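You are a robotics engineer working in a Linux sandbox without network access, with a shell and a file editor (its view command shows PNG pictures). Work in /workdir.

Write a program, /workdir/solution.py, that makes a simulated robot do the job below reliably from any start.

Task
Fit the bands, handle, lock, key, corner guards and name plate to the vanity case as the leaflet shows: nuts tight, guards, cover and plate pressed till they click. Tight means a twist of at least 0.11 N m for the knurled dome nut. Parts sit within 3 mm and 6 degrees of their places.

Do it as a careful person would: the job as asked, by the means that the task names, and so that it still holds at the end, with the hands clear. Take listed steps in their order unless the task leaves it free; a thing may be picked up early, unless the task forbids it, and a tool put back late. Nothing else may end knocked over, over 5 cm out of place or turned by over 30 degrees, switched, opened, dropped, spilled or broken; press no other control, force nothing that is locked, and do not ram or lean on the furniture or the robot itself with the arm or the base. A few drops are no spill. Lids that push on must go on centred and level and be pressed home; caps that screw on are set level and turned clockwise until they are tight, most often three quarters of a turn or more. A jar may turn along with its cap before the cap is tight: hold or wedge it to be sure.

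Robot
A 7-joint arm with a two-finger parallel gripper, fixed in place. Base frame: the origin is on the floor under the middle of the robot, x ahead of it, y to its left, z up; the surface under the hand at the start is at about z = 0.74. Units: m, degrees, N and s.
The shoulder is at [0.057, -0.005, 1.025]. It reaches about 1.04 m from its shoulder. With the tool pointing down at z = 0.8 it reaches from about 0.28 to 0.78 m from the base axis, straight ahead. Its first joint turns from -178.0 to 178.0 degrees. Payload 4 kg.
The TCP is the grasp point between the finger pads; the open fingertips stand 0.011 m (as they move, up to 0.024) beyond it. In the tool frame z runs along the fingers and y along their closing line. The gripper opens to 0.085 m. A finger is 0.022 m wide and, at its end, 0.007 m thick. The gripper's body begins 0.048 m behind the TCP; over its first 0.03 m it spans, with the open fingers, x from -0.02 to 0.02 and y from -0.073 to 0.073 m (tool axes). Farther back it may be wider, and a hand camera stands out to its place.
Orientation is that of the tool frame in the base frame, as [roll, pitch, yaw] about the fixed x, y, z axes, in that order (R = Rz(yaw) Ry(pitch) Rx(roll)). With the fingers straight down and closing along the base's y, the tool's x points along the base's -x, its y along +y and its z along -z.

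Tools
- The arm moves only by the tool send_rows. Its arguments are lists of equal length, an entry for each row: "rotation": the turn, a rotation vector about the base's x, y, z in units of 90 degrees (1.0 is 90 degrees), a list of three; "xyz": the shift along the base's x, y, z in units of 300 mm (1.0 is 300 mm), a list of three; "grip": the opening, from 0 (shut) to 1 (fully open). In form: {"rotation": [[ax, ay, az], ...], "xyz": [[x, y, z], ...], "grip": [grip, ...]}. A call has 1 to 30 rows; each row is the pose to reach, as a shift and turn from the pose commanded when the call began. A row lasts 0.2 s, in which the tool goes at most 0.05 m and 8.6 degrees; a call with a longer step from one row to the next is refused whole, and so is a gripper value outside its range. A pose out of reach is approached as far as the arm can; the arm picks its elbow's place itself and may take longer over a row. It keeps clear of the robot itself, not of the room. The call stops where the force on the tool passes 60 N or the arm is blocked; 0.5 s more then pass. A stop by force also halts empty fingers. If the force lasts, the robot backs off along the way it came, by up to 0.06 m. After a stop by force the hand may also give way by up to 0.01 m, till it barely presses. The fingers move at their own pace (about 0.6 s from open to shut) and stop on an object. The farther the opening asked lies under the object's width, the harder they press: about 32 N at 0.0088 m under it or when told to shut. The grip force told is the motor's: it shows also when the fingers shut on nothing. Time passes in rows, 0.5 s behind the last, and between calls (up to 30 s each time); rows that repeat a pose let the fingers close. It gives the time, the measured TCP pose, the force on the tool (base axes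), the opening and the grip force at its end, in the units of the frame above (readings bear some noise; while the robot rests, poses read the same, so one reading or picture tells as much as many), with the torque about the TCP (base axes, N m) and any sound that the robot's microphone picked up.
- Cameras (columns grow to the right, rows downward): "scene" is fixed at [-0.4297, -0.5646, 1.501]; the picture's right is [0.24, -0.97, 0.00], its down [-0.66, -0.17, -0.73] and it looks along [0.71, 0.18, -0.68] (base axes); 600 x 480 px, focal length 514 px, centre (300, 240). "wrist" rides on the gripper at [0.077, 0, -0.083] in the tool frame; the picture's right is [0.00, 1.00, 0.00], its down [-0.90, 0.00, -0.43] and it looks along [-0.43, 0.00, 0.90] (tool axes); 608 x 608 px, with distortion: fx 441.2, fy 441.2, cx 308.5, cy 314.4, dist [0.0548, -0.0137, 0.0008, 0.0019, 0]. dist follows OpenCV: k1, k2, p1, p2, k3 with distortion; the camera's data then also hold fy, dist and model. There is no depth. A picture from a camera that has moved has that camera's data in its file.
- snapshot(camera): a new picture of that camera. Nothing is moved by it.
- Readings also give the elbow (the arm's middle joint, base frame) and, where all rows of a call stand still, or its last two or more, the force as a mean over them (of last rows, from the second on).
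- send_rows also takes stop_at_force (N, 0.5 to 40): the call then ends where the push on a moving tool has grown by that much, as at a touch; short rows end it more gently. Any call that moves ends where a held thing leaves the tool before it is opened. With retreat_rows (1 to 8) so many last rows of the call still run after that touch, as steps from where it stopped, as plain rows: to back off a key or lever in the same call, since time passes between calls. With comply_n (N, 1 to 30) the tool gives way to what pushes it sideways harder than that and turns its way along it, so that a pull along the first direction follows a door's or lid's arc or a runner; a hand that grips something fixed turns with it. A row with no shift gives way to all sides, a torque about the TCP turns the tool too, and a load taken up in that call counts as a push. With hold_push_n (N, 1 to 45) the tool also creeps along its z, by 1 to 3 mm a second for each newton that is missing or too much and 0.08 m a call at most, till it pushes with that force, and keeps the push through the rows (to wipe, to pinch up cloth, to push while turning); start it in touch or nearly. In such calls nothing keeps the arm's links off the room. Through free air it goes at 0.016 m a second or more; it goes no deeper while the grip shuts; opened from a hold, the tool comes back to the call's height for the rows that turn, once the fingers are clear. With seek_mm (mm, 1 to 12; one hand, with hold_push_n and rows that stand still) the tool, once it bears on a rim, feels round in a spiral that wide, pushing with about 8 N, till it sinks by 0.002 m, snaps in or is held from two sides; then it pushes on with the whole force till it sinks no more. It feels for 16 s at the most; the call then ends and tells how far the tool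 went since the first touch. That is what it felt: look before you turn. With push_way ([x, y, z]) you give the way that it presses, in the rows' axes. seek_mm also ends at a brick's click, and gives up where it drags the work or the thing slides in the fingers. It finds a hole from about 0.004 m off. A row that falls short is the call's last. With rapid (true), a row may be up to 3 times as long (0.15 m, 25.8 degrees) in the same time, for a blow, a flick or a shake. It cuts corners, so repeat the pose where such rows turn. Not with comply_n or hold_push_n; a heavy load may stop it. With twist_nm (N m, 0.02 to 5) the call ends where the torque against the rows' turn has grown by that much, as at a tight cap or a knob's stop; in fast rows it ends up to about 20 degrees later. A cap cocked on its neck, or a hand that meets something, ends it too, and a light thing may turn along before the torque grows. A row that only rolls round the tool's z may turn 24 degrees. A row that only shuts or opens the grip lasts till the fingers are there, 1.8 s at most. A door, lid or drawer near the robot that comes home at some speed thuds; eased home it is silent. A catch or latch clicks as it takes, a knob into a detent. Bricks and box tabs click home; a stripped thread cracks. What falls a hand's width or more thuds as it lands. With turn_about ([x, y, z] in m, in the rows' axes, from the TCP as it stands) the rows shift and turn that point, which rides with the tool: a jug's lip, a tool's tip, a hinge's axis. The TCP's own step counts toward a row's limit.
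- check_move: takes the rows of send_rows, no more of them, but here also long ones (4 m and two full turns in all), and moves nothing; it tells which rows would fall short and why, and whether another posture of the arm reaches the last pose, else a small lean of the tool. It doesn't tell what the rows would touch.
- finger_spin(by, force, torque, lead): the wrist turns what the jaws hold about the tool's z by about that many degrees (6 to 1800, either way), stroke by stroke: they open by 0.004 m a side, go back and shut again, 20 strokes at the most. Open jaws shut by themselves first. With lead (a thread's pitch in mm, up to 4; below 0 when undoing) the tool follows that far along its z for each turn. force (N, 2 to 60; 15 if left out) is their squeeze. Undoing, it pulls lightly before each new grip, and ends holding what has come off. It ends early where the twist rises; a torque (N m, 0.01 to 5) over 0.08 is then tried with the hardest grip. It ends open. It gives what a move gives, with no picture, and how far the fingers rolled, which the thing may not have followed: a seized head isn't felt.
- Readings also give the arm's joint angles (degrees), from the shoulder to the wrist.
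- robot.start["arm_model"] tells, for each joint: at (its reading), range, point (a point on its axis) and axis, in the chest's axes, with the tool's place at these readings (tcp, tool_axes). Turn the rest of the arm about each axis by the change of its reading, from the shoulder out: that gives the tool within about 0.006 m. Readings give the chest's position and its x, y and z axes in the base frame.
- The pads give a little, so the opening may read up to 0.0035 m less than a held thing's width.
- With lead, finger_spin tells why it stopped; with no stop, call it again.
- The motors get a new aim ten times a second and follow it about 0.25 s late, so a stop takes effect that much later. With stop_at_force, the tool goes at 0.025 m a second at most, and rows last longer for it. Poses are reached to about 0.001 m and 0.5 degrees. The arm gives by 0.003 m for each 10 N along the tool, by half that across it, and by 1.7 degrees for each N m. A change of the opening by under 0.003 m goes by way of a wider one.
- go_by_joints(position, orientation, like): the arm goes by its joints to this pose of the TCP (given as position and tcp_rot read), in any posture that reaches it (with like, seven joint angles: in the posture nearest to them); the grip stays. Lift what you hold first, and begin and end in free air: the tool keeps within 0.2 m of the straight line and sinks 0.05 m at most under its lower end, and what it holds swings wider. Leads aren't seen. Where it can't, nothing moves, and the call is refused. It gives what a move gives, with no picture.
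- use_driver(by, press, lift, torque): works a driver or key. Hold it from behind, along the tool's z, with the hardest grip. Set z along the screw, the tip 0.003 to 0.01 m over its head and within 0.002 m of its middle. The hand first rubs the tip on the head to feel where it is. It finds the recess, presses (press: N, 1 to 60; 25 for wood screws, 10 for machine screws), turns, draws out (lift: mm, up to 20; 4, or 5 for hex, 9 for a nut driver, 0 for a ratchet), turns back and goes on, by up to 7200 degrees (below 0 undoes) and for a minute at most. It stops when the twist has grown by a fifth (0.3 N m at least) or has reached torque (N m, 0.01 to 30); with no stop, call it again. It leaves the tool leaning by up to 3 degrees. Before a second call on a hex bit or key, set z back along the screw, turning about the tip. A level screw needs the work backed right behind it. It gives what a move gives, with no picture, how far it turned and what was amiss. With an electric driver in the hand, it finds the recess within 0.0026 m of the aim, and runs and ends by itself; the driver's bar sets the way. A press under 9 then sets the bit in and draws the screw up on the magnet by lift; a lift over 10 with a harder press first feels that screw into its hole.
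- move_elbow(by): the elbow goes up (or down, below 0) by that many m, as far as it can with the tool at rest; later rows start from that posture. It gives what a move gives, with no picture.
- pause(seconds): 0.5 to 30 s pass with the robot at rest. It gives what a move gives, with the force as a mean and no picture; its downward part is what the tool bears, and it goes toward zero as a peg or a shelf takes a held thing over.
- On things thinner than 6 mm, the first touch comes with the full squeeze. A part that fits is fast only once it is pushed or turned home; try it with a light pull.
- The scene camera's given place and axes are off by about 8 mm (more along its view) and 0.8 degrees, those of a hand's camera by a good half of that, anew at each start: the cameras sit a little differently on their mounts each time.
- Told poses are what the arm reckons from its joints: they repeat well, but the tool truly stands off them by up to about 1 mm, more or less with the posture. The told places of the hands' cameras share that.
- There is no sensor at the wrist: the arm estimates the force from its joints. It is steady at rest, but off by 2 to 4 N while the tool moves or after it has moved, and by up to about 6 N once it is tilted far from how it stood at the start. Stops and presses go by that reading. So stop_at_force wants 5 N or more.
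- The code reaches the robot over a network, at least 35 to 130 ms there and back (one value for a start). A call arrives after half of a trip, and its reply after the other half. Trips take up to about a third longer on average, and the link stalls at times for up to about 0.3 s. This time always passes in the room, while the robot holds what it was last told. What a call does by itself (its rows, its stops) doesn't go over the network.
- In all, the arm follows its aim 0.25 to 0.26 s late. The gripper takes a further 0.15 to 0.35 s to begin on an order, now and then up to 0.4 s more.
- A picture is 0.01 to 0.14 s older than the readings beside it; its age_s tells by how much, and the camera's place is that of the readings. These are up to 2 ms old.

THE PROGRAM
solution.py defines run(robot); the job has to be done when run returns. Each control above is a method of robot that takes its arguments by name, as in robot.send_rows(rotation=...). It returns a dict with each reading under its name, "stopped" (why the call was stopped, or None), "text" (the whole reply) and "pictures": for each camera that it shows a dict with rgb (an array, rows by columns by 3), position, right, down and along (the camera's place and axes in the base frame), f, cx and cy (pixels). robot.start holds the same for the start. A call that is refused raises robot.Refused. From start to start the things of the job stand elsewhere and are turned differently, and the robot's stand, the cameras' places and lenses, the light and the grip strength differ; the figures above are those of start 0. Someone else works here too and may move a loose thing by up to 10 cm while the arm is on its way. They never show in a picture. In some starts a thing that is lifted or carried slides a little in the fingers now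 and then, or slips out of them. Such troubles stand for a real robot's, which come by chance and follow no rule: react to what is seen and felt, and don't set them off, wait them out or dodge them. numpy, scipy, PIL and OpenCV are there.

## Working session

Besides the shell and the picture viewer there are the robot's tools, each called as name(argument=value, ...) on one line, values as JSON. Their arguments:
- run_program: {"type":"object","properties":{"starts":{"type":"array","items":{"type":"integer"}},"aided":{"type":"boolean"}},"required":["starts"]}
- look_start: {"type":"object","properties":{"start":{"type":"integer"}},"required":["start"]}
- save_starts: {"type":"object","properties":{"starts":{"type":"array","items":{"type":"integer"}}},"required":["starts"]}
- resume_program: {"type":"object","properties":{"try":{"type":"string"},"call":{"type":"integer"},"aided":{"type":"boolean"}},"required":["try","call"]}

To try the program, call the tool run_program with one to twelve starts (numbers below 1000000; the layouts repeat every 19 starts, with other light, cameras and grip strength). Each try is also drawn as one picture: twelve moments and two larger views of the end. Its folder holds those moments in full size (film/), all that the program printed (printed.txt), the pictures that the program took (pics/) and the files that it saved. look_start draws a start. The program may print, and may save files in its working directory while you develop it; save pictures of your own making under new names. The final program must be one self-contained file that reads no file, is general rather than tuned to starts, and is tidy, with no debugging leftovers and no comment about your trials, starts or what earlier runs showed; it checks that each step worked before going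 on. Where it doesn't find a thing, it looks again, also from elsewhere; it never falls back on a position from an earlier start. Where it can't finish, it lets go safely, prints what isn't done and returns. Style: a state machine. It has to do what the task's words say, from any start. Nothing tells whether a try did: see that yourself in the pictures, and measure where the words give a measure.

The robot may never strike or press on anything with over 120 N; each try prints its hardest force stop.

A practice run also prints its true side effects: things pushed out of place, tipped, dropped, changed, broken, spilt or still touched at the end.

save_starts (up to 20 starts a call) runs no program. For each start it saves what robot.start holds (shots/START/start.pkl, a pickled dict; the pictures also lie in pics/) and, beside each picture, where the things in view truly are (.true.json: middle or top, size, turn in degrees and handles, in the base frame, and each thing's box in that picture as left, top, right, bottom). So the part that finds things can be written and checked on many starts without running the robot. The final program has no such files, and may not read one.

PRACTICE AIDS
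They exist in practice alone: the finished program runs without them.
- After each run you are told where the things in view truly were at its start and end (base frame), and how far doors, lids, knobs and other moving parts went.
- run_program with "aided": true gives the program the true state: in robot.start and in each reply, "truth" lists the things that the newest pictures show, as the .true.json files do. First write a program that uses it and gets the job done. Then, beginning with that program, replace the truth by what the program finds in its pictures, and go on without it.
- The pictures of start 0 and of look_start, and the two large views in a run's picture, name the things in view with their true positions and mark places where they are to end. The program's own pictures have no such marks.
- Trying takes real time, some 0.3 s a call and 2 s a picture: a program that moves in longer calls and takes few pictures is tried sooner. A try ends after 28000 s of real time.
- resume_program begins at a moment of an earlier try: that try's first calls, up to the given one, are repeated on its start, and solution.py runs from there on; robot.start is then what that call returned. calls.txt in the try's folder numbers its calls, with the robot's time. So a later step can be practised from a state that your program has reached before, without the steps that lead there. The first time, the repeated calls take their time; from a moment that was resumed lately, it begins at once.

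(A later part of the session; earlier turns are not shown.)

```bash
cd /workdir && cat src/f_plan.py
```

```text
# ---------------------------------------------------------------- choosing grasps and viewpoints

@dataclass
class Grasp:
    pinch: Pinch
    tool: np.ndarray        # the tool's pose in the part's frame
    opening: float          # of the fingers as they come (mm)
    start: np.ndarray       # where the part is taken
    goal: np.ndarray        # where it is to go
    cost: float


LET_GO = 5.0
TAKING = {6: 3, 12: 6}      # how much wider than a part the fingers may be, and the most room round them that counts
GIVING = {LET_GO: 6}
TIP_MARGIN = 0.7
STEEPEST = 72       # how far the tool may lean
STROKE = 60.0       # how far the fingers can roll on a nut beside the bridge's block
ALL_ROUND = np.array([(turn("z", 137.508 * k) @ turn("y", angle_of(1 - k / 400)))[:3, 2] for k in range(801)])


def pad_place(pinch, axes, floors):
    """Where on the pads the pinch's centre is best had, if the fingertips are to stay above the floors.

    Gives how far the centre then is inside the pads' rim, off their middle and behind their tips (mm).
    """
    across = np.arange(-10.5, 10.6, 0.5)
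    depth = np.full(len(across), float(pinch.depth))
    for normal, height in floors:
        nx, ny, nz = normal @ axes[:3, :3]
        room = (height - TIP_MARGIN - PAD_HALF_WIDTH * abs(nx) - across * nx
                - (pinch.width / 2 + LET_GO / 2 + PAD_THICKNESS) * abs(ny))
        depth = np.minimum(depth, room / max(-nz, 1e-3))
    bite = np.minimum(depth, PAD_HALF_WIDTH - np.abs(across))
    best = np.argmax(bite - 0.05 * np.abs(across))
    return bite[best], across[best], depth[best]


def slant(cosine):
    """What it costs to have the tool lean so far."""
    return (angle_of(cosine) / 40) ** 2


def strain(q):
    """How awkward a posture is for the arm."""
    return ((max(38 - q[3], 0) / 10) ** 2 + max(q[3] - 120, 0) / 20 + max(abs(q[4]) - 90, 0) / 30
            + max(32 - q[5], q[5] - 104, 0) / 12 + max(abs(q[6]) - 120, 0) / 60)


def rough_pinches(kind, up):
    """Level pinches across the whole of a part that lies with this direction up; they do for shifting it."""
    corners, pinches = kind.shape.corners / MM, []
    for spin in range(0, 180, 10):
        line = (inv(righting(up)) @ turn("z", spin))[:3, 0]
        a, b = (corners[reach > reach.max() - 0.7].mean(axis=0) for reach in (corners @ line, -corners @ line))
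        width, skew = (a - b) @ line, np.linalg.norm(np.cross(a - b, line))
        if skew < 0.4 * width and width < WIDE_OPEN - 8:
            pinches.append(Pinch((a + b) / 2, heading(line) - 90, width, 5 + skew / 2, cost=3 + 6 * skew / width,
                                 flat=False, roll=90 - lean(line), bite=1 + skew / 3))
    return pinches


def holds_on(kind, pinches, ups, failed, steepest=STEEPEST):
    """The ways to have a part in the hand while it stands with either of these directions up.

    Gives a cost, the pinch and the tool's pose in the part's frame; ways like those that have failed cost more.
    """
    for pinch in pinches:
        floors = [(up, ((pinch.centre - kind.shape.corners / MM) @ up).max() + pinch.under) for up in ups]
        floors += [] if pinch.floor is None else [(UP, pinch.centre[2] - pinch.floor)]
        for axes in [pinch.axes @ turn("y", pitch) for pitch in range(-180, 180, 6)]:
            if angle_of(-ups[0] @ axes[:3, 2]) > STEEPEST or angle_of(-ups[-1] @ axes[:3, 2]) > steepest:
                continue
            bite, across, deepest = pad_place(pinch, axes, floors)
            for depth, flip in itertools.product(deepest - np.arange(0, bite - pinch.bite, 1.0), (0, 180)):
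                tool = axes @ shift(-across * MM, 0, (depth - fingertip(pinch.width)) * MM) @ turn("z", flip)
                doubt = sum(max(1.5 - gap(tool, other)[1] / 20, 0) for other in failed)
                yield pinch.cost + 2 * (1 - min(bite, depth) / pinch.depth) ** 1.5 + doubt, pinch, tool


def fouls(kind, pinch, tool):
    """Whether some other bit of the part is in the hand's way."""
    return gap_to(hand_boxes(min(pinch.width + 1.5, WIDE_OPEN)), apply(inv(tool), kind.shape.point)) < 0


def best_place(tool, places, room, width, spares=GIVING, hover=0.0, rise=0.07, span=EASY_SPAN):
    """Of the places for a part (poses with costs), the best for a hand that has it so, up to hover (mm) over it.

    Gives the cost, the pose and the opening of the fingers.
    """
    def room_at(T, opening):
        gaps = []
        for back in (0, 0.012, 0.03):
            gaps.append(room.clearance(T @ shift(z=-back), opening) if min(gaps, default=1) > 0.3 else 0)
        return min(gaps[1:]) if min(gaps) > 0.3 else 0

    openings = [(min(width + spare, WIDE_OPEN), ample) for spare, ample in spares.items()]
    options = []
    for place, cost in places:
        T = moved(place @ tool, hover * MM * UP)
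        postures = [joints_for(B, span) for B in (T, T @ shift(z=-0.035), moved(T, rise * UP))]
        if all(q is not None for q in postures):
            options.append((cost + (strain(postures[0]) + strain(postures[2])) / 2, place, T))
    best = np.inf, None, None
    for cost, place, T in sorted(options, key=cost_of):
        if cost < best[0]:
            free, opening = max((min(room_at(T, w), ample), w) for w, ample in openings)
            if free:
                best = min(best, (cost + 3 / free - 0.5, place, opening), key=cost_of)
    return best


def best_grasp(kind, starts, goals, room, failed=()):
    """The best grasp with which a part can be taken at one of the starts and set upright at one of the goals.

    Both are pairs of a pose and a cost; at all the starts the part lies the same way up.
    """
    up = starts[0][0][2, :3]
    holds = [(cost + slant(-up @ tool[:3, 2]) + slant(-tool[2, 2]) + angle_of(-tool[2, 2]) / 20, pinch, tool)
             for cost, pinch, tool in holds_on(kind, kind.pinches, (up, UP), failed, 1 if kind is NUT else STEEPEST)]
    least = min(cost for _, cost in starts)
    best = Grasp(None, None, None, None, None, np.inf)
    for cost, pinch, tool in sorted(holds, key=cost_of):
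        if cost + least < best.cost and not fouls(kind, pinch, tool):
            giving, goal, _ = best_place(tool, goals, room, pinch.width, hover=pinch.under)
            if cost + least + giving < best.cost:
                taking, start, opening = best_place(tool, starts, room, pinch.width, TAKING, rise=0.03)
                if cost + taking + giving < best.cost:
                    best = Grasp(pinch, tool, opening, start, goal, cost + taking + giving)
    return best


class Tumble:
    """What comes of letting a part go on the table with this or that direction up, if it has lain as at T."""

    def __init__(self, kind, T):
        self.kind = kind
        self.ups = np.vstack([kind.resting_ups, ALL_ROUND])
        self.ends = kind.toppled(self.ups)
        self.usual = angle_of(self.ends @ self.ups[0]) < 15
        unchanged = angle_of(self.ends[:, 2]) > lean(T[2, :3]) - 20
        harm = np.where(self.usual, 0, 3 + angle_of(self.ends[:, 2]) / 40 + 5 * unchanged)
        near = np.exp(-(angle_of(self.ups @ ALL_ROUND.T) / 8) ** 2)
        self.costs = near @ harm[-len(ALL_ROUND):] / near.sum(axis=1) + angle_of(np.sum(self.ups * self.ends, axis=1)) / 25
        self.feet = (self.ups @ kind.shape.corners.T).min(axis=1)

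    def best(self, tool, width):
        """The cost and the number of the best direction for a part that is held so, and how far (mm) it drops."""
        boxes = hand_boxes(min(width + LET_GO, WIDE_OPEN))
        heights = (self.ups @ apply(tool, corners_of(boxes)).T - self.feet[:, None]) / MM
        drops = np.maximum(np.where(corners_of(boxes)[:, 2] > 0, 1, 6) - heights, 0).max(axis=1)
        costs = self.costs + slant(-self.ups @ tool[:3, 2]) + (drops / 4) ** 2
        k = costs.argmin()
        return costs[k], k, drops[k]

    def goals(self, tool, width, spots, room):
        """The poses, with costs, in which the hand can let the part go, and for each the pose it should end in."""
        _, k, drop = self.best(tool, width)
        found = []
        for (place, cost), spin in itertools.product(spots, range(0, 360, 20)):
            T = shift(*place) @ turn("z", spin) @ self.kind.lying(lean(self.ups[k]), heading(self.ups[k]))
            cost = best_place(tool, [(T, cost)], room, width, hover=drop, rise=0.04)[0]
            end = pose((righting(T[:3, :3] @ self.ends[k]) @ T)[:3, :3], T[:3, 3])
            if cost < np.inf:
                found.append((cost, moved(T, drop * MM * UP),
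                              moved(end, (place[2] - apply(end, self.kind.shape.corners)[:, 2].min()) * UP)))
        return sorted(found, key=cost_of), self.usual[k]

    def goal(self, tool, width, spots, seats, room):
        """Where to let the part go, so that it can best be taken anew for one of its seats."""
        found, usual = self.goals(tool, width, spots, room)
        if found and usual and self.kind.symmetry:
            onward = best_grasp(self.kind, [(end, cost) for cost, _, end in found], seats, room)
            dbg("onward", onward.cost, onward.tool, onward.start)  #DBG
            found = [option for option in found if option[2] is onward.start] or found
        return found[0][1] if found else None


def interim_grasp(kind, at, spots, seats, room, failed):
    """The best grasp with which a part can be put down where it is better to take: clear, and less overturned."""
    tumble, up = Tumble(kind, at), at[2, :3]
    holds = [(cost + slant(-up @ tool[:3, 2]), pinch, tool)
             for cost, pinch, tool in holds_on(kind, kind.pinches + rough_pinches(kind, up), [up], failed)]
    grasps = []
    for cost, pinch, tool in sorted(holds, key=cost_of):
        if (len(grasps) < 4 or cost < grasps[3].cost) and not fouls(kind, pinch, tool):
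            taking, _, opening = best_place(tool, [(at, 0)], room, pinch.width, TAKING, rise=0.03)
            if taking < np.inf:
                grasps.append(Grasp(pinch, tool, opening, at, None, cost + taking + tumble.best(tool, pinch.width)[0]))
                grasps.sort(key=lambda grasp: grasp.cost)
    for grasp in grasps[:12]:
        grasp.goal = tumble.goal(grasp.tool, grasp.pinch.width, spots, seats, room)
        if grasp.goal is not None:
            return grasp
    return None


def stroke_start(place, room):
    """The tool's pose at which the strokes on a seated nut begin: the fingers shut across the bridge."""
    options = []
    for facing in (90, -90):
        start = place @ seat(0, 0, fingertip(NUT_WIDTH) + 2.5, facing + STROKE / 2) @ turn("x", 180)
        poses = [start @ turn("z", a) for a in (0, STROKE / 2, STROKE)]
        if all(joints_for(T) is not None for T in (*poses, moved(start, 0.07 * UP))):
            free = min(room.clearance(moved(T, 0.04 * UP), NUT_WIDTH) for T in poses)
            options.append((max(strain(joints_for(T)) for T in poses) + 10 / max(free, 0.1), facing, start))
    if not options:
        raise Setback("the stud is out of reach")
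    return min(options)[2]


def aimed(target, eye, facing):
    """The tool's pose at which its camera sees the target from the eye, the picture's top heading so."""
    along = unit(target - eye)
    right = unit(np.cross(along, turn("z", facing)[:3, 0]))
    return pose(np.c_[right, np.cross(along, right), along], eye) @ turn("x", -9) @ inv(CAMERA_MOUNT)


def viewpoint(points, distance, room, arm, earlier=()):
    """A free pose from which the points show well, and from another side than from the earlier eyes."""
    target = (points.min(axis=0) + points.max(axis=0)) / 2
    radius = np.linalg.norm(points - target, axis=1).max()
    outward = heading(target - SHOULDER)
    thinness = np.linalg.inv(np.cov(points.T) + np.eye(3) * MM ** 2)
    thinness /= np.linalg.eigvalsh(thinness).max()
    options = []
    for tilt, farther in itertools.product((0, 17, 32, 45), (0, 0.04, 0.09)):
        for bearing in range(0, 360, 45 if tilt else 360):
            way = (turn("z", outward + bearing) @ turn("y", tilt))[:3, 2]
            eye = target + (distance + farther) * way
            hidden = np.zeros(len(points), bool)
            for planes in screens(room.things, eye, target, radius):
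                hidden |= shadowed(planes, points, eye, -2 * MM * (depth_outside(planes, points).min() > 3 * MM))
            alike = sum(max(28 - angle_of(way @ unit(e - target)), 0) for e in earlier)
            edge_on = 1 - np.sqrt(way @ thinness @ way)
            cost = 8 * hidden.mean() + alike / 6 + 3 * edge_on + farther / 0.05 + 0.3 * (tilt > 40)
            for facing in range(-135, 136, 45):
                T = aimed(target, eye, outward + facing)
                if (q := joints_for(T)) is not None:
                    options.append((cost + np.abs(q - arm.joints).max() / 100 + 0.3 * (strain(q) + slant(-T[2, 2])), T))
    for _, T in sorted(options, key=cost_of):
        if room.clearance(T, WIDE_OPEN, arm.load) > 25:
            return T
    raise Setback("there is no free place to look from")
```

```bash
cd /workdir && cat src/g_find.py
```

```text
# ---------------------------------------------------------------- finding the things on the table

WOOD_TINT = np.array([0.23, 0.42])
CELL = 0.01
FLOOR_GRID = np.dstack(np.meshgrid(np.arange(-0.8, 1.3, CELL), np.arange(-1.2, 1.2, CELL), 0.0))


def colour_cast(views):
    """How far the camera's colours are off, judged by the trays."""
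    wood = np.hstack([view.tints()[:2, view.material("wood") & view.open > 0] for view in views])
    return np.median(wood, axis=1) - WOOD_TINT if wood.size > 20000 else np.zeros(2)


def floor_map(views, material, z):
    """For each cell of a level, the pictures that show the material there less those that show another, over all."""
    votes = counts = 0
    for view in views:
        pixels = view.project(FLOOR_GRID + z * UP)
        seen = view.shows(pixels)
        votes = votes + seen * (2.0 * view.shows(pixels, view.material(material)) - 1)
        counts = counts + seen
    return np.float32(votes / np.maximum(counts, 1))


def spot(views, material, level, inside, outside, count=1):
    """Rough poses at which the inside points (mm) of a big thing show its material and the outside ones don't."""
    maps = {z: floor_map(views, material, level + z * MM) for z in {*inside[:, 2], *outside[:, 2]}}
    maps = {z: np.where(votes == 0, 0.2, (votes + 1) / 2) for z, votes in maps.items()}
    spins = np.arange(0, 360, 4)
    scores = np.zeros((len(spins), *FLOOR_GRID.shape[:2]), np.float32)
    for score, spin in zip(scores, spins):
        for points, weight in ((inside, 1.0), (outside, -0.6)):
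            for (x, y, _), z in zip(np.round(apply(turn("z", spin), points) * MM / CELL).astype(int), points[:, 2]):
                score += np.roll(maps[z], (-y, -x), (0, 1)) * (weight / len(points))
    found = []
    for _ in range(count):
        k, row, column = np.unravel_index(scores.argmax(), scores.shape)
        found.append(Fit(shift(*FLOOR_GRID[row, column, :2], level) @ turn("z", spins[k]), scores.max()))
        scores[:, np.linalg.norm(FLOOR_GRID - FLOOR_GRID[row, column], axis=2) < 0.24] = -1
    return found


def spot_oblong(views, material, level, length, width, count=1):
    steps = np.linspace(-1, 1, 5)
    lattice = np.array([[a, b, 0] for a in steps for b in steps])
    rim = lattice[np.abs(lattice).max(axis=1) == 1]
    return spot(views, material, level, lattice * (length / 2 - 10, width / 2 - 10, 0),
                rim * (length / 2 + 10, width / 2 + 10, 0), count)


def best_views(shape, T, views, count):
    """The pictures that show the most of a thing."""
    lengths = [view.outline(shape, T)[3].sum() for view in views]
    return [views[i] for i in np.argsort(lengths)[::-1][:count] if lengths[i] > 0.3 * max(lengths)]


def home_in(shape, views, guesses, radius, sigma, slack=5):
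    """The best fit of a big thing that is within the radius of one of the guesses."""
    views = best_views(shape, guesses[0], views, 3)
    starts = search(shape, views[0], guesses, radius, slack) if views else []
    fits = [fit(shape, views, start.pose, sigma, (12, 8, 8, 5, 3, 2)) for start in starts]
    return max(fits, key=lambda f: f.score, default=Fit(guesses[0]))


def find_case(views, table):
    rough, = spot_oblong(views, "red", table + CASE_SIZE[2] * MM, *CASE_SIZE[:2])
    guesses = [rough.pose @ turn("z", a + b) for a in (0, 180) for b in range(-12, 13, 2)]
    return home_in(CASE, views, guesses, 0.04, leeway(10, 10, 0.5, 3))


def find_leaflet(views, table):
    def on_board(places):
        return apply(LEAFLET_LEAN, [(0, y, z) for y, z in places]).round()

    heights = (10, 60, 120, 180, 240)
    inside = on_board(itertools.product(np.linspace(-200, 200, 13), heights))
    outside = np.vstack([on_board(itertools.product((-230, 230), heights)), [(-20, y, 0) for y in range(-200, 201, 50)]])
    rough, = spot(views, "paper", table, inside, outside)
    traced = [view.traced(view.material("print")) for view in views]
    guesses = [rough.pose @ turn("z", a) for a in range(-10, 11, 2)]
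    found = home_in(LEAFLET, traced, guesses, 0.03, leeway(20, 1, 0.1, 3), 9)
    return [Thing(LEAFLET_STAND, found.pose if found.score > 0.3 else rough.pose)] if rough.score > 0.2 else []


def find_trays(views, table):
    trays = []
    for rough in spot_oblong(views, "wood", table + 9 * MM, *np.ptp(BOARD, axis=0)[:2], count=2):
        guesses = [moved(rough.pose, -9 * MM * UP) @ turn("z", a + b) for a in (0, 180) for b in range(-6, 7, 2)]
        fits = [(home_in(shape, views, guesses, 0.025, leeway(10, 0.5, 0.1, 3)), shape) for shape in (RAIL_TRAY, BLOCK_TRAY)]
        found, shape = max(fits, key=lambda item: item[0].score)
        if found.score > 0.4:
            trays.append(Thing(shape, found.pose))
    return trays


def hand_eye(views, cases):
    """How the hand's camera sits off its told place, and the case's pose, from the case as each picture has it."""
    seen = [inv(view.camera) @ T for view, T in zip(views, cases)]
    level = shift(*cases[0][:3, 3]) @ turn("z", heading(cases[0][:3, 0]))

    def misses(x):
        errors = [inv(level @ nudge(x[6:])) @ view.tool @ CAMERA_MOUNT @ nudge(x[:6]) @ C for view, C in zip(views, seen)]
        return np.r_[np.ravel([np.r_[E[:3, 3], rotvec(E)] / leeway(0.3, 0.3, 0.1, 0.05) for E in errors]),
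                     x / np.r_[leeway(5, 8, 0.5, 0.5), leeway(50, 50, 0.15, 5)]]

    x = least_squares(misses, np.zeros(12), x_scale=1e-3, loss="soft_l1").x
    return nudge(x[:6]), level @ nudge(x[6:])


@dataclass(eq=False)
class Part(Thing):
    kind: Kind = None
    score: float = 0.0
    failed: list = field(default_factory=list)      # the grasps that have not worked
    place: np.ndarray = None                        # its seat in the case's frame
    set_aside: int = 0                              # how often it has been put down to be taken anew


@dataclass
class Blot:
    """A patch of one material in a picture."""
    view: View
    pixels: tuple
    place: np.ndarray
    size: float
    area: float     # mm squared

    def lies_on(self, things):
        solids = [apply(thing.pose, solid) for thing in things for solid in thing.shape.solids]
        return self.view.cover_of(solids)[self.pixels].mean() > 0.2


class Table:
    """What is known of the things on the table."""

    def __init__(self, case):
        self.case = Thing(CASE_BODY, case)
        self.level = case[2, 3] - CASE_SIZE[2] * MM
        self.trays, self.loose, self.fitted = [], [], []
        self.fixtures = [Thing(ROBOT_STAND, shift(*SHOULDER))]
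        self.bare = None
        self.mirages = []       # parts that a closer look has not borne out

    def standing(self, T):
        """The pose next to T in which the case stands level on the table."""
        return shift(*T[:2, 3], self.level + CASE_SIZE[2] * MM) @ turn("z", heading(T[:3, 0]))

    def mounted(self, without=None):
        return [Thing(part.shape, self.case.pose @ part.pose) for part in self.fitted if part is not without]

    def room(self, without=None):
        things = [self.case, *self.fixtures, *self.trays, *self.loose, *self.mounted(without)]
        return Room(self.level, [thing for thing in things if thing is not without])

    def unblocked(self, views, middle, radius, without=None):
        """The pictures that face a place, with all that may stand before it as screens."""
        things = [t for t in (self.case, *self.fixtures, *self.loose, *self.mounted()) if t is not without]
        return [view.screened(screens(things, view.eye, middle, radius)) for view in views
                if view.shows(view.project(middle + ring(radius / 2, 0, sides=6))).any()]

    def ground(self, place):
        """The height of what a thing at that place would lie on."""
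        for thing, top in ((self.case, CASE_SIZE[2]), *((tray, 9) for tray in self.trays)):
            if depth_outside(thing.planes[0], np.r_[place[:2], self.level + 4 * MM]) < 0:
                return self.level + top * MM
        return self.level

    def merit(self, kind, views, found):
        """How well a fit explains the pictures: by its edges, and by filling a patch of its material."""
        fill, overlap = [], []
        for view in views:
            cover = view.cover_of([apply(found.pose, solid) for solid in kind.shape.solids]) & view.open
            patch = view.material(kind.material)
            both = np.count_nonzero(cover & patch)
            around = cv2.dilate(cover, np.ones((15, 15), np.uint8)) & patch
            fill.append(both / (np.count_nonzero(cover) + 1))
            overlap.append(both / (np.count_nonzero(cover | around) + 1))
        corners = apply(found.pose, kind.shape.corners)
        sunk = max(self.level - corners[:, 2].min(), -depth_outside(self.case.planes[0], corners).min())
        return (2 * found.score + max(overlap)) / 3 * min(max(fill) / 0.6, 1) - max(sunk / MM - 4, 0) / 30

    def match(self, kind, views, place, radius, without=None, hint=None, lead=None):
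        """The best fit of a kind of part lying within the radius of a place.

        Where a hint tells how it is expected to lie there, its edges will do without its colour.
        """
        views = self.unblocked(views, place, kind.shape.radius + radius, without)
        foot = shift(*place[:2], self.ground(place))
        views = best_views(kind.shape, foot @ kind.lying(0, 0), views, 3)
        if not views:
            return Fit(foot)
        lead = lead or views[0]
        step = min(15, round(0.3 / kind.shape.radius))
        slack = 2 * round(0.0016 * lead.focal[0] / np.linalg.norm(lead.eye - place)) + 1
        starts = [] if hint is None else [hint]
        for rests, count in ((kind.rests[:1], 2), (kind.rests[1:], 3)):
            guesses = [foot @ turn("z", a) @ kind.lying(tilt, side) for tilt, side in rests
                       for a in range(0, 360 if tilt % 180 else int(kind.symmetry) or 1, step)]
            starts += [start.pose for start in search(kind.shape, lead, guesses, radius, slack, count)]
        fits = [fit(kind.shape, views, T, leeway(6, 6, 6, 8), (10, 8, 5, 3, 2)) for T in starts]
        for found in fits:
            unusual = lean(found.pose[:3, 2]) > kind.rests[0][0] + 35
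            by_edges = 0 if hint is None else found.score + kind.faintness - 0.2
            found.score = max(self.merit(kind, views, found), by_edges) - 0.04 * unusual
        return max(fits, key=lambda f: f.score, default=Fit(foot))

    def refine(self, part, views, guess):
        """The pose of a loose part, taken to lie flat unless the pictures speak against it."""
        views = self.unblocked(views, part.middle, part.shape.radius, part)
        guesses = [guess @ shift(y=y * MM) for y in ((0, -2, 2) if part.kind is KEY else (0,))]
        free = max((fit(part.shape, views, T, leeway(2, 2, 4, 4), (5, 3, 2, 2)) for T in guesses), key=lambda f: f.score)
        up = free.pose[:3, :3] @ max(part.kind.resting_ups, key=lambda up: up @ free.pose[2, :3])
        middle = shift(*apply(free.pose, part.shape.middle))
        level = middle @ righting(up) @ inv(middle) @ free.pose
        flat = fit(part.shape, views, level, leeway(2, 2, 0.02, 4), (4, 3, 2))
        dbg("refine", free, flat)  #DBG
        shot(views[0], [(part.shape, free.pose)], "refine")  #DBG
        return flat if lean(up) < 7 and flat.score > free.score - 0.025 else free

    def blots(self, views, material):
        """The patches of a material that no known thing accounts for."""
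        known = [apply(t.pose, s) for t in (*self.fixtures, *self.loose, *self.mounted()) for s in t.shape.solids]
        known += [apply(self.case.pose, solid) for solid in CASE_TRIM]
        found = []
        for view in views:
            ahead = [solid for solid in known if apply(inv(view.camera), solid)[:, 2].max() > 0.05]
            mask = view.material(material) & (1 - cv2.dilate(view.cover_of(ahead), np.ones((7, 7), np.uint8)))
            count, labels, stats, centres = cv2.connectedComponentsWithStats(mask)
            for k in range(1, count):
                place = view.on_level(centres[k], self.case.pose[2, 3] + 0.008)
                if self.ground(place) < self.level + 0.05:
                    place = view.on_level(centres[k], self.level + 0.015)
                scale = np.linalg.norm(place - view.eye) / view.focal[0]
                size, area = np.hypot(*stats[k, 2:4]) * scale, stats[k, 4] * (scale / MM) ** 2
                if area > 90 and size < 0.35 and self.over_table(place):
                    cut = np.any(cv2.dilate(np.uint8(labels == k), None) > view.open)
                    found.append((scale + cut, Blot(view, np.nonzero(labels == k), place, size, area)))
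        return [blot for _, blot in sorted(found, key=cost_of)]

    def over_table(self, place):
        near = np.linalg.norm(FLOOR_GRID[..., :2] - place[:2], axis=2) < 0.05
        within_reach = np.linalg.norm((place - SHOULDER)[:2]) < 1.0
        return within_reach and (self.ground(place) > self.level or self.bare[near].mean() > 0.15)

    def free_spots(self, part):
        """A few places within easy reach where there is room for the part and the hand, with their costs."""
        inland = cv2.erode(np.uint8(self.bare), np.ones((9, 9), np.uint8)) > 0
        for tray in self.trays:
            inland |= depth_outside(tray.planes[0], FLOOR_GRID + (self.level + 4 * MM) * UP) < 0
        standing = np.vstack([apply(t.pose, t.shape.corners) for t in (self.case, *self.trays, *self.fixtures[1:])])
        rim = ConvexHull(standing[:, :2]).equations
        inland &= (FLOOR_GRID[..., :2] @ rim[:, :2].T + rim[:, 2]).max(axis=2) < -0.05
        cells = FLOOR_GRID[inland] + (self.level + 4 * MM) * UP
        points = self.room(part).points
        space = cKDTree(points[:, :2]).query(cells[:, :2])[0] - part.shape.radius
        walls = cKDTree(points[points[:, 2] > self.level + 0.06, :2]).query(cells[:, :2])[0]
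        for thing in (self.case, *self.fixtures):
            space[depth_outside(thing.planes[0], cells) < 0] = 0
        reach = np.linalg.norm((cells - SHOULDER)[:, :2], axis=1)
        cost = ((reach - 0.5) / 0.16) ** 2 + 0.02 / np.maximum(space, 1e-4) + (0.07 / (walls + 1e-4)) ** 2
        spots = []
        while len(spots) < 3 and cost.min(initial=9) < 5:
            cell = cells[cost.argmin()]
            spots.append((np.r_[cell[:2], self.ground(cell)], cost.min()))
            cost[np.linalg.norm(cells - cell, axis=1) < 0.09] = 9
        return spots

    def missing(self, kind):
        return (sum(k is kind for k, _ in LEAFLET_STEPS)
                - sum(part.kind is kind for part in self.loose + self.fitted))

    def take_stock(self, views):
        """Add the parts that show in the pictures and are not yet known."""
        for tray, (kind, place) in itertools.product(self.trays, TRAY_SEATS.items()):
            if tray.shape is BLOCK_TRAY and self.missing(kind) > 0:
                found = fit(kind.shape, [view.screened(tray.planes) for view in views], tray.pose @ place,
                            leeway(1.5, 0.5, 2, 2), (4, 3, 2))
                if found.score + kind.faintness > RECOGNISED and found.length > 40:
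                    self.admit(Part(kind.shape, found.pose, kind, found.score + kind.faintness))
        for material in ("brass", "dark", "leather", "steel", "label"):
            kinds = [kind for kind in dict.fromkeys(k for k, _ in LEAFLET_STEPS[len(self.fitted):]) if kind.material == material]
            if any(self.missing(kind) > 0 for kind in kinds):
                tried = []
                while self.recognise(views, kinds, self.blots(views, material), tried):
                    pass
        self.loose.sort(key=lambda part: part.score)
        for part in list(self.loose):
            if self.missing(part.kind) < 0:
                self.loose.remove(part)

    def recognise(self, views, kinds, blots, tried):
        """Add the parts that the blots turn out to be, and note the places of the other blots as tried."""
        new = []
        for blot in blots:
            if blot.lies_on(new) or sum(np.linalg.norm(blot.place - place) < 0.02 for place in tried) > 1:
                continue
            fits = [(self.match(kind, views, blot.place, min(abs(blot.size / 2 - kind.shape.radius) + 0.015, 0.08),
                                lead=blot.view), kind)
                    for kind in kinds if blot.area > 0.12 * (kind.shape.radius / MM) ** 2]
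            found, kind = max(fits, key=lambda item: item[0].score, default=(Fit(None), None))
            if found.score > RECOGNISED and self.admit(Part(kind.shape, found.pose, kind, found.score)):
                new.append(self.loose[-1])
            else:
                tried.append(blot.place)
        return new

    def admit(self, part):
        """Add a part, unless another is there already or closer looks have spoken against it."""
        def near(other):
            return np.linalg.norm(other.middle - part.middle) < 0.012

        doubts = sum(near(other) and other.kind is part.kind for other in self.mirages)
        if any(map(near, self.loose)) or doubts and part.score < RECOGNISED + 0.12 * doubts:
            return False
        self.loose.append(part)
        return True


RECOGNISED = 0.5
```

```bash
cd /workdir && cat src/e_arm.py
```

```text
# ---------------------------------------------------------------- the arm and what it may run into

SHOULDER = np.array([0.06, 0.0, 1.025])
UPPER_ARM, FOREARM, HAND_LENGTH = 0.4208, 0.3143, 0.3095
FULL_SPAN = np.array([[-172, -120, -1, 14, -165, 10, -171], [172, 120, 1, 144, 165, 116, 171]])     # of the joints
EASY_SPAN = np.array([[-168, -115, -1, 25, -140, 18, -160], [168, 115, 1, 140, 140, 112, 160]])     # for making plans
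CAMERA_MOUNT = shift(0.077, 0, -0.083) @ turn("y", -25.47) @ turn("z", 90)
WIDE_OPEN = 85.0
PAD_HALF_WIDTH, PAD_THICKNESS = 11.0, 6.7
GIVE = 0.3 * MM     # how far the arm yields to each newton along the tool
ROBOT_STAND = Shape([lathe([(65, -290), (65, 60)], sides=12), slab(200, 200, -330, -285)], spacing=10)


def joints_for(T, span=EASY_SPAN):
    """Joint angles with the elbow up for a pose of the tool, or None if they are not within the span."""
    wrist = T[:3, 3] - HAND_LENGTH * T[:3, 2] - SHOULDER
    d = np.linalg.norm(wrist)
    if d >= UPPER_ARM + FOREARM or np.hypot(*wrist[:2]) < (0.17 if span is EASY_SPAN else 0.14):
        return None
    q1 = heading(wrist)
    q2 = lean(wrist / d) - np.degrees(np.arccos((UPPER_ARM ** 2 - FOREARM ** 2 + d * d) / (2 * d * UPPER_ARM)))
    q4 = np.degrees(np.arccos((d * d - UPPER_ARM ** 2 - FOREARM ** 2) / (2 * UPPER_ARM * FOREARM)))
    forearm = turn("z", q1) @ turn("y", q2 + q4)
    hand = forearm[:3, :3].T @ T[:3, 2]
    q5, q6 = -heading(hand), lean(hand)
    flange = forearm @ turn("z", -q5) @ turn("y", q6)
    q = np.array([q1, q2, 0.0, q4, q5, q6, wrap(180 - heading(flange[:3, :3].T @ T[:3, 0]))])
    return q if np.all((span[0] < q) & (q < span[1])) else None


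def tool_at(q):
    return (shift(*SHOULDER) @ turn("z", q[0]) @ turn("y", q[1]) @ shift(z=UPPER_ARM)
            @ turn("z", -q[2]) @ turn("y", q[3]) @ shift(z=FOREARM)
            @ turn("z", -q[4]) @ turn("y", q[5]) @ shift(z=HAND_LENGTH) @ turn("z", 180 - q[6]))


def raised(T, z):
    """The pose lifted to at least z, and drawn in or out as far as the arm needs for that."""
    T = moved(T, UP * max(z - T[2, 3], 0))
    wrist = T[:3, 3] - HAND_LENGTH * T[:3, 2] - SHOULDER
    out = unit(wrist * (1, 1, 0))
    for step in sorted(np.arange(-0.2, 0.12, 0.01), key=abs):
        if joints_for(moved(T, step * out)) is not None:
            return moved(T, step * out)
    return None


def fingertip(opening):
    """How far the fingertips stand beyond the TCP (mm)."""
    return np.sqrt(57.15 ** 2 - (opening / 2 - 5.5) ** 2) - 32.95


def finger_boxes(opening):
    """Pad, finger and links of either side in the tool's frame, as rows of x0, x1, y0, y1, z0, z1 (mm)."""
    tip, pad = fingertip(opening), opening / 2
    side = np.array([[-PAD_HALF_WIDTH, PAD_HALF_WIDTH, pad, pad + PAD_THICKNESS, tip - 38, tip],
                     [-7.5, 7.5, pad + 6, pad + 13, tip - 45, tip - 5],
                     [-14.5, 14.5, pad, pad + 20, -60, tip - 33],
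                     [-19.5, 19.5, pad, pad + 34, -60, tip - 44]])
    return np.vstack([side, side[:, [0, 1, 3, 2, 4, 5]] * (1, 1, -1, -1, 1, 1)])


HAND_BOXES = np.array([[-23, 23, -76, 76, -105, -45],       # the gripper's body
                       [-42, 42, -45, 45, -150, -76],       # its housing
                       [-50, 50, -50, 50, -365, -135],      # the wrist
                       [55, 106, -20, 20, -125, -72],       # the camera
                       [0, 82, -50, 50, -190, -118]])       # its bracket


def hand_boxes(opening):
    return np.vstack([finger_boxes(opening), HAND_BOXES]) * MM


def corners_of(boxes):
    return boxes[:, list(itertools.product((0, 1), (2, 3), (4, 5)))].reshape(-1, 3)


def gap_to(boxes, points):
    """How far the nearest of the points is outside the boxes."""
    return np.maximum(boxes[:, None, ::2] - points, points - boxes[:, None, 1::2]).max(axis=2).min(initial=1.0)


@dataclass(eq=False)
class Thing:
    shape: Shape
    pose: np.ndarray

    @property
    def middle(self):
        return apply(self.pose, self.shape.middle)

    @property
    def planes(self):
        back = inv(self.pose)
        return [planes @ back for planes in self.shape.planes]


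class Room:
    """The table and the things on it, as obstacles to the hand."""

    def __init__(self, table, things):
        self.table, self.things = table, things
        points = np.vstack([apply(thing.pose, thing.shape.point) for thing in things])
        self.points = points[np.unique(np.round(points / (2.5 * MM)), axis=0, return_index=True)[1]]
        self.blocks = np.array([planes for thing in things for planes in thing.planes if len(planes) == 6])

    def clearance(self, T, opening, load=None):
        """The least gap (mm) between the hand at T, with the corners of a load, and the obstacles."""
        boxes = hand_boxes(opening)
        if load is not None:
            boxes = np.vstack([boxes, np.c_[load.min(axis=0), load.max(axis=0)].ravel()])
        corners = apply(T, corners_of(boxes))
        least = min(corners[:, 2].min() - self.table, 0.05,
                    (self.blocks[..., :3] @ corners.T + self.blocks[..., 3:]).max(axis=1).min())
        if least > 0:
            points = apply(inv(T), self.points)
            near = (points > boxes[:, ::2].min(axis=0) - least) & (points < boxes[:, 1::2].max(axis=0) + least)
            least = min(least, gap_to(boxes, points[near.all(axis=1)]))
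        return least / MM

    def passable(self, path, opening, load, margin):
        """Whether a row of poses keeps the margin (mm), or near its ends not much less than they do."""
        ends = [(T, self.clearance(T, opening, load)) for T in (path[0], path[-1])]
        return all(self.clearance(T, opening, load)
                   >= min(margin, *(room - 0.3 * abs(room) + 4 * margin * gap(T, end)[0] for end, room in ends))
                   for T in path[1:-1])


def screens(things, eye, middle, radius):
    """The solids of the things that may hide from the eye what lies within the radius of the middle."""
    sight = middle - eye
    found = []
    for thing in things:
        share = np.clip((thing.middle - eye) @ sight / (sight @ sight), 0, 1)
        if np.linalg.norm(eye + share * sight - thing.middle) < thing.shape.radius + radius:
            found += thing.planes
    return found


class Setback(Exception):
    """A step has not worked out."""


def straight(A, B, step=0.02, degrees=5.0):
    distance, angle = gap(A, B)
    n = int(np.ceil(max(distance / step, angle / degrees, 1)))
    return [between(A, B, k / n) for k in range(n + 1)]


def swing(q0, q1):
    n = int(np.abs(q1 - q0).max() / 2.5) + 1
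    return [tool_at(q0 + (q1 - q0) * k / n) for k in range(n + 1)]


def drawn_in(q):
    """The posture next to this one in which the hand hangs down high over everything."""
    return np.array([q[0], 14, 0, 76, 0, 90, np.clip(q[6], *EASY_SPAN[:, 6])])


class Arm:
    def __init__(self, robot):
        self.robot = robot
        self.reading = robot.start
        self.aim, self.aim_age = self.pose, 3       # the commanded pose, and how many readings that rests on
        self.asked = WIDE_OPEN
        self.camera_error = np.eye(4)
        self.load = None                            # the corners of what is held, in the tool's frame
        self.clicks = 0

    @property
    def pose(self):
        return pose(Rotation.from_euler("xyz", self.reading["tcp_rot"], degrees=True).as_matrix(),
                    self.reading["position"])

    @property
    def joints(self):
        return np.array(self.reading["joint angles"], float)

    @property
    def opening(self):
        return float(np.clip(self.reading["gripper_width"] / MM, 0, WIDE_OPEN))

    @property
    def stopped(self):
        return self.reading["stopped"] or ""

    def holds(self, width):
        """Whether the fingers have stopped on something about that wide (mm)."""
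        return self.opening > self.asked + 0.4 * (width - self.asked) and abs(self.opening - width) < 5

    def note(self, reading, aim=None, tied=False):
        """Take a reply in. Where the robot has set its own aim, that is worked out from the readings.

        A hand that is tied to something fixed stands off its aim, so its readings tell nothing of that.
        """
        self.reading = reading
        self.clicks += any(sound in str(reading.get("heard", "")) for sound in ("click", "snap"))
        if aim is not None and not self.stopped and tied:
            self.aim = aim
        elif aim is None or self.stopped or gap(aim, self.pose)[0] > 2 * MM or gap(aim, self.pose)[1] > 1.5:
            self.aim, self.aim_age = self.pose, 0
        else:
            self.aim_age += 1
            self.aim = between(aim, self.pose, 1 / self.aim_age)
        if "left the tool" in self.stopped:
            raise Setback("the part has slipped out of the fingers")
        return not self.stopped

    def follow(self, path, openings=None, tied=False, **options):
        """Go through the poses; tell if nothing has stopped that."""
        openings = openings or [self.asked] * len(path)
        for first in range(0, len(path), 30):
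            rows, grips = path[first:first + 30], openings[first:first + 30]
            reading = self.robot.send_rows(
                rotation=[(rotvec(T @ inv(self.aim)) / (np.pi / 2)).tolist() for T in rows],
                xyz=[((T[:3, 3] - self.aim[:3, 3]) / 0.3).tolist() for T in rows],
                grip=[grip / WIDE_OPEN for grip in grips], **options)
            self.asked = grips[-1]
            if not self.note(reading, None if "hold_push_n" in options else rows[-1], tied):
                return False
        return True

    def line(self, T, step=0.03):
        if not self.follow(straight(self.aim, T, step, 7.0)[1:]):
            raise Setback(self.stopped)

    def feel(self, T, force, step=0.002):
        """Creep toward a pose; tell if the hand has touched something on the way."""
        return not self.follow(straight(self.aim, T, step)[1:], stop_at_force=force)

    def push(self, force, roll=0, **options):
        """Press downward, rolling by so many degrees meanwhile; give the pose that the tool got to."""
        angles = [0] * 4 + list(np.linspace(0, roll, int(np.ceil(roll / 8)) + 1)[1:])
        self.follow([self.aim @ turn("z", a) for a in angles], hold_push_n=force, push_way=[0, 0, -1], **options)
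        reached = self.pose
        if not self.stopped:
            self.aim = moved(reached, -GIVE * max(self.reading["wrist_force"][2], 0) * UP)
            self.follow([reached], tied=True)
        return reached

    def grip(self, *openings):
        self.follow([self.aim] * len(openings), [float(np.clip(w, 0, WIDE_OPEN)) for w in openings], tied=True)

    def rest(self):
        self.note(self.robot.pause(seconds=0.5), None if self.stopped else self.aim, tied=True)

    def ratchet(self, strokes, degrees, opening):
        """Shut the fingers, roll clockwise, open them and roll back, so many times."""
        angles = np.linspace(0, degrees, 4)
        path = [self.aim @ turn("z", a) for a in (*angles, *angles[::-1])]
        if not self.follow(path * strokes, ([0.0] * 4 + [opening] * 4) * strokes, tied=True):
            raise Setback(self.stopped)

    def jump(self, T):
        """Swing the joints to a pose."""
        q = joints_for(T, FULL_SPAN)
        try:
            self.aim_age = 10
            self.note(self.robot.go_by_joints(
                position=T[:3, 3].tolist(), like=q.tolist(),
                orientation=Rotation.from_matrix(T[:3, :3]).as_euler("xyz", degrees=True).tolist()), T)
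        except self.robot.Refused:
            self.follow(swing(self.joints, q)[1:])
        if self.stopped:
            raise Setback(self.stopped)

    def _short_way(self, A, B, room, margin=10):
        """Whether the joints can follow the straight way between two poses, and nothing is in it."""
        path = straight(A, B)
        joints = [joints_for(T, FULL_SPAN) for T in path[1:]]
        if any(q is None for q in joints) or np.abs(np.diff(joints, axis=0)).max(initial=0) > 25:
            return False
        return room.passable(path, self.opening, self.load, margin)

    def _free_swing(self, q0, q1, room, margin=40):
        return room.passable(swing(q0, q1), self.opening, self.load, margin)

    def _ways_up(self, T, room):
        """Rows of poses that lead from T up into free air, the lowest first."""
        for height in (0.17, 0.23, 0.30):
            for margin, back in itertools.product((10, 1), (0, 0.05, 0.1)):
                way = [T, T @ shift(z=-back), raised(T @ shift(z=-back), room.table + height)]
                if (way[-1] is not None and room.clearance(way[-1], self.opening, self.load) > 40
                        and all(gap(A, B)[0] < MM or self._short_way(A, B, room, margin) for A, B in zip(way, way[1:]))):
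                    yield way
                    break

    def _way_out(self, T, room):
        """Poses that lead out of a tight spot: back along the fingers, and then along a random tree of swings."""
        chance = np.random.default_rng(0)
        for margin in (12, 3):
            starts = [T @ shift(z=-back) for back in (0, 0.03, 0.06)]
            starts = [joints_for(B, FULL_SPAN) for B in starts if self._short_way(T, B, room, 1)]
            tree = [[q] for q in starts or [self.joints]]
            for _ in range(400):
                way = tree[chance.integers(len(tree))]
                q = way[-1] + 0.15 * (drawn_in(way[-1]) - way[-1]) + chance.normal(0, 8, 7) * (1, 1, 0, 1, 2, 2, 3)
                if joints_for(tool_at(q), FULL_SPAN) is not None and self._free_swing(way[-1], q, room, margin):
                    tree.append(way := way + [q])
                    if room.clearance(tool_at(q), self.opening, self.load) > 40 and self._free_swing(q, drawn_in(q), room):
                        return [T] + [B for q0, q1 in zip(way, way[1:]) for B in swing(q0, q1)]
        raise Setback("there is no free way for the hand")

    def _route(self, goal, room):
        """The way up from here, the poses to swing through, and the way down to the goal."""
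        ups, downs = (list(self._ways_up(T, room)) for T in (self.aim, goal))
        for tight in (False, True):
            for ways, T in ((ups, self.aim), (downs, goal)):
                if tight or not ways:
                    ways.append(self._way_out(T, room))
            pairs = sorted(itertools.product(ups, downs), key=lambda pair: sum(way[-1][2, 3] for way in pair))
            for high, (up, down) in itertools.product(([], [0], [1], [0, 1]), pairs):
                ends = [joints_for(way[-1], FULL_SPAN) for way in (up, down)]
                route = [ends[0], *(drawn_in(ends[k]) for k in high), ends[1]]
                if all(self._free_swing(q0, q1, room) for q0, q1 in zip(route, route[1:])):
                    return up, [tool_at(q) for q in route[1:]], down[::-1]
        raise Setback("there is no free way for the hand")

    def _through(self, poses):
        path = [T for A, B in zip([self.aim, *poses], poses) if gap(A, B)[0] > 0.2 * MM or gap(A, B)[1] > 0.1
                for T in straight(A, B, 0.03, 7.0)[1:]]
        if not self.follow(path):
            raise Setback(self.stopped)

    def travel(self, goal, room):
        """Bring the tool to a pose through free air."""
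        q = joints_for(goal, FULL_SPAN)
        if q is None:
            raise Setback("the place is out of reach")
        for _ in range(2):
            down = [goal]
            if np.abs(q - self.joints).max() > 70 or not self._short_way(self.aim, goal, room):
                up, stops, down = self._route(goal, room)
                self._through(up)
                for T in stops:
                    self.jump(T)
            self._through(down)
            distance, angle = gap(self.pose, goal)
            if distance < 5 * MM and angle < 3:
                return
        raise Setback("the arm has fallen short of its aim")

    def look(self):
        """A new picture of the hand's camera, with the fingers left out."""
        view = View(self.robot.snapshot(camera="wrist")["pictures"]["wrist"])
        view.tool = pose((view.camera @ inv(CAMERA_MOUNT))[:3, :3], self.reading["position"])
        view.camera = view.tool @ CAMERA_MOUNT @ self.camera_error
        view.fingers = [apply(view.tool, box(*b) * MM) for b in finger_boxes(self.opening)]
        view.blank(view.fingers)
        return view
```

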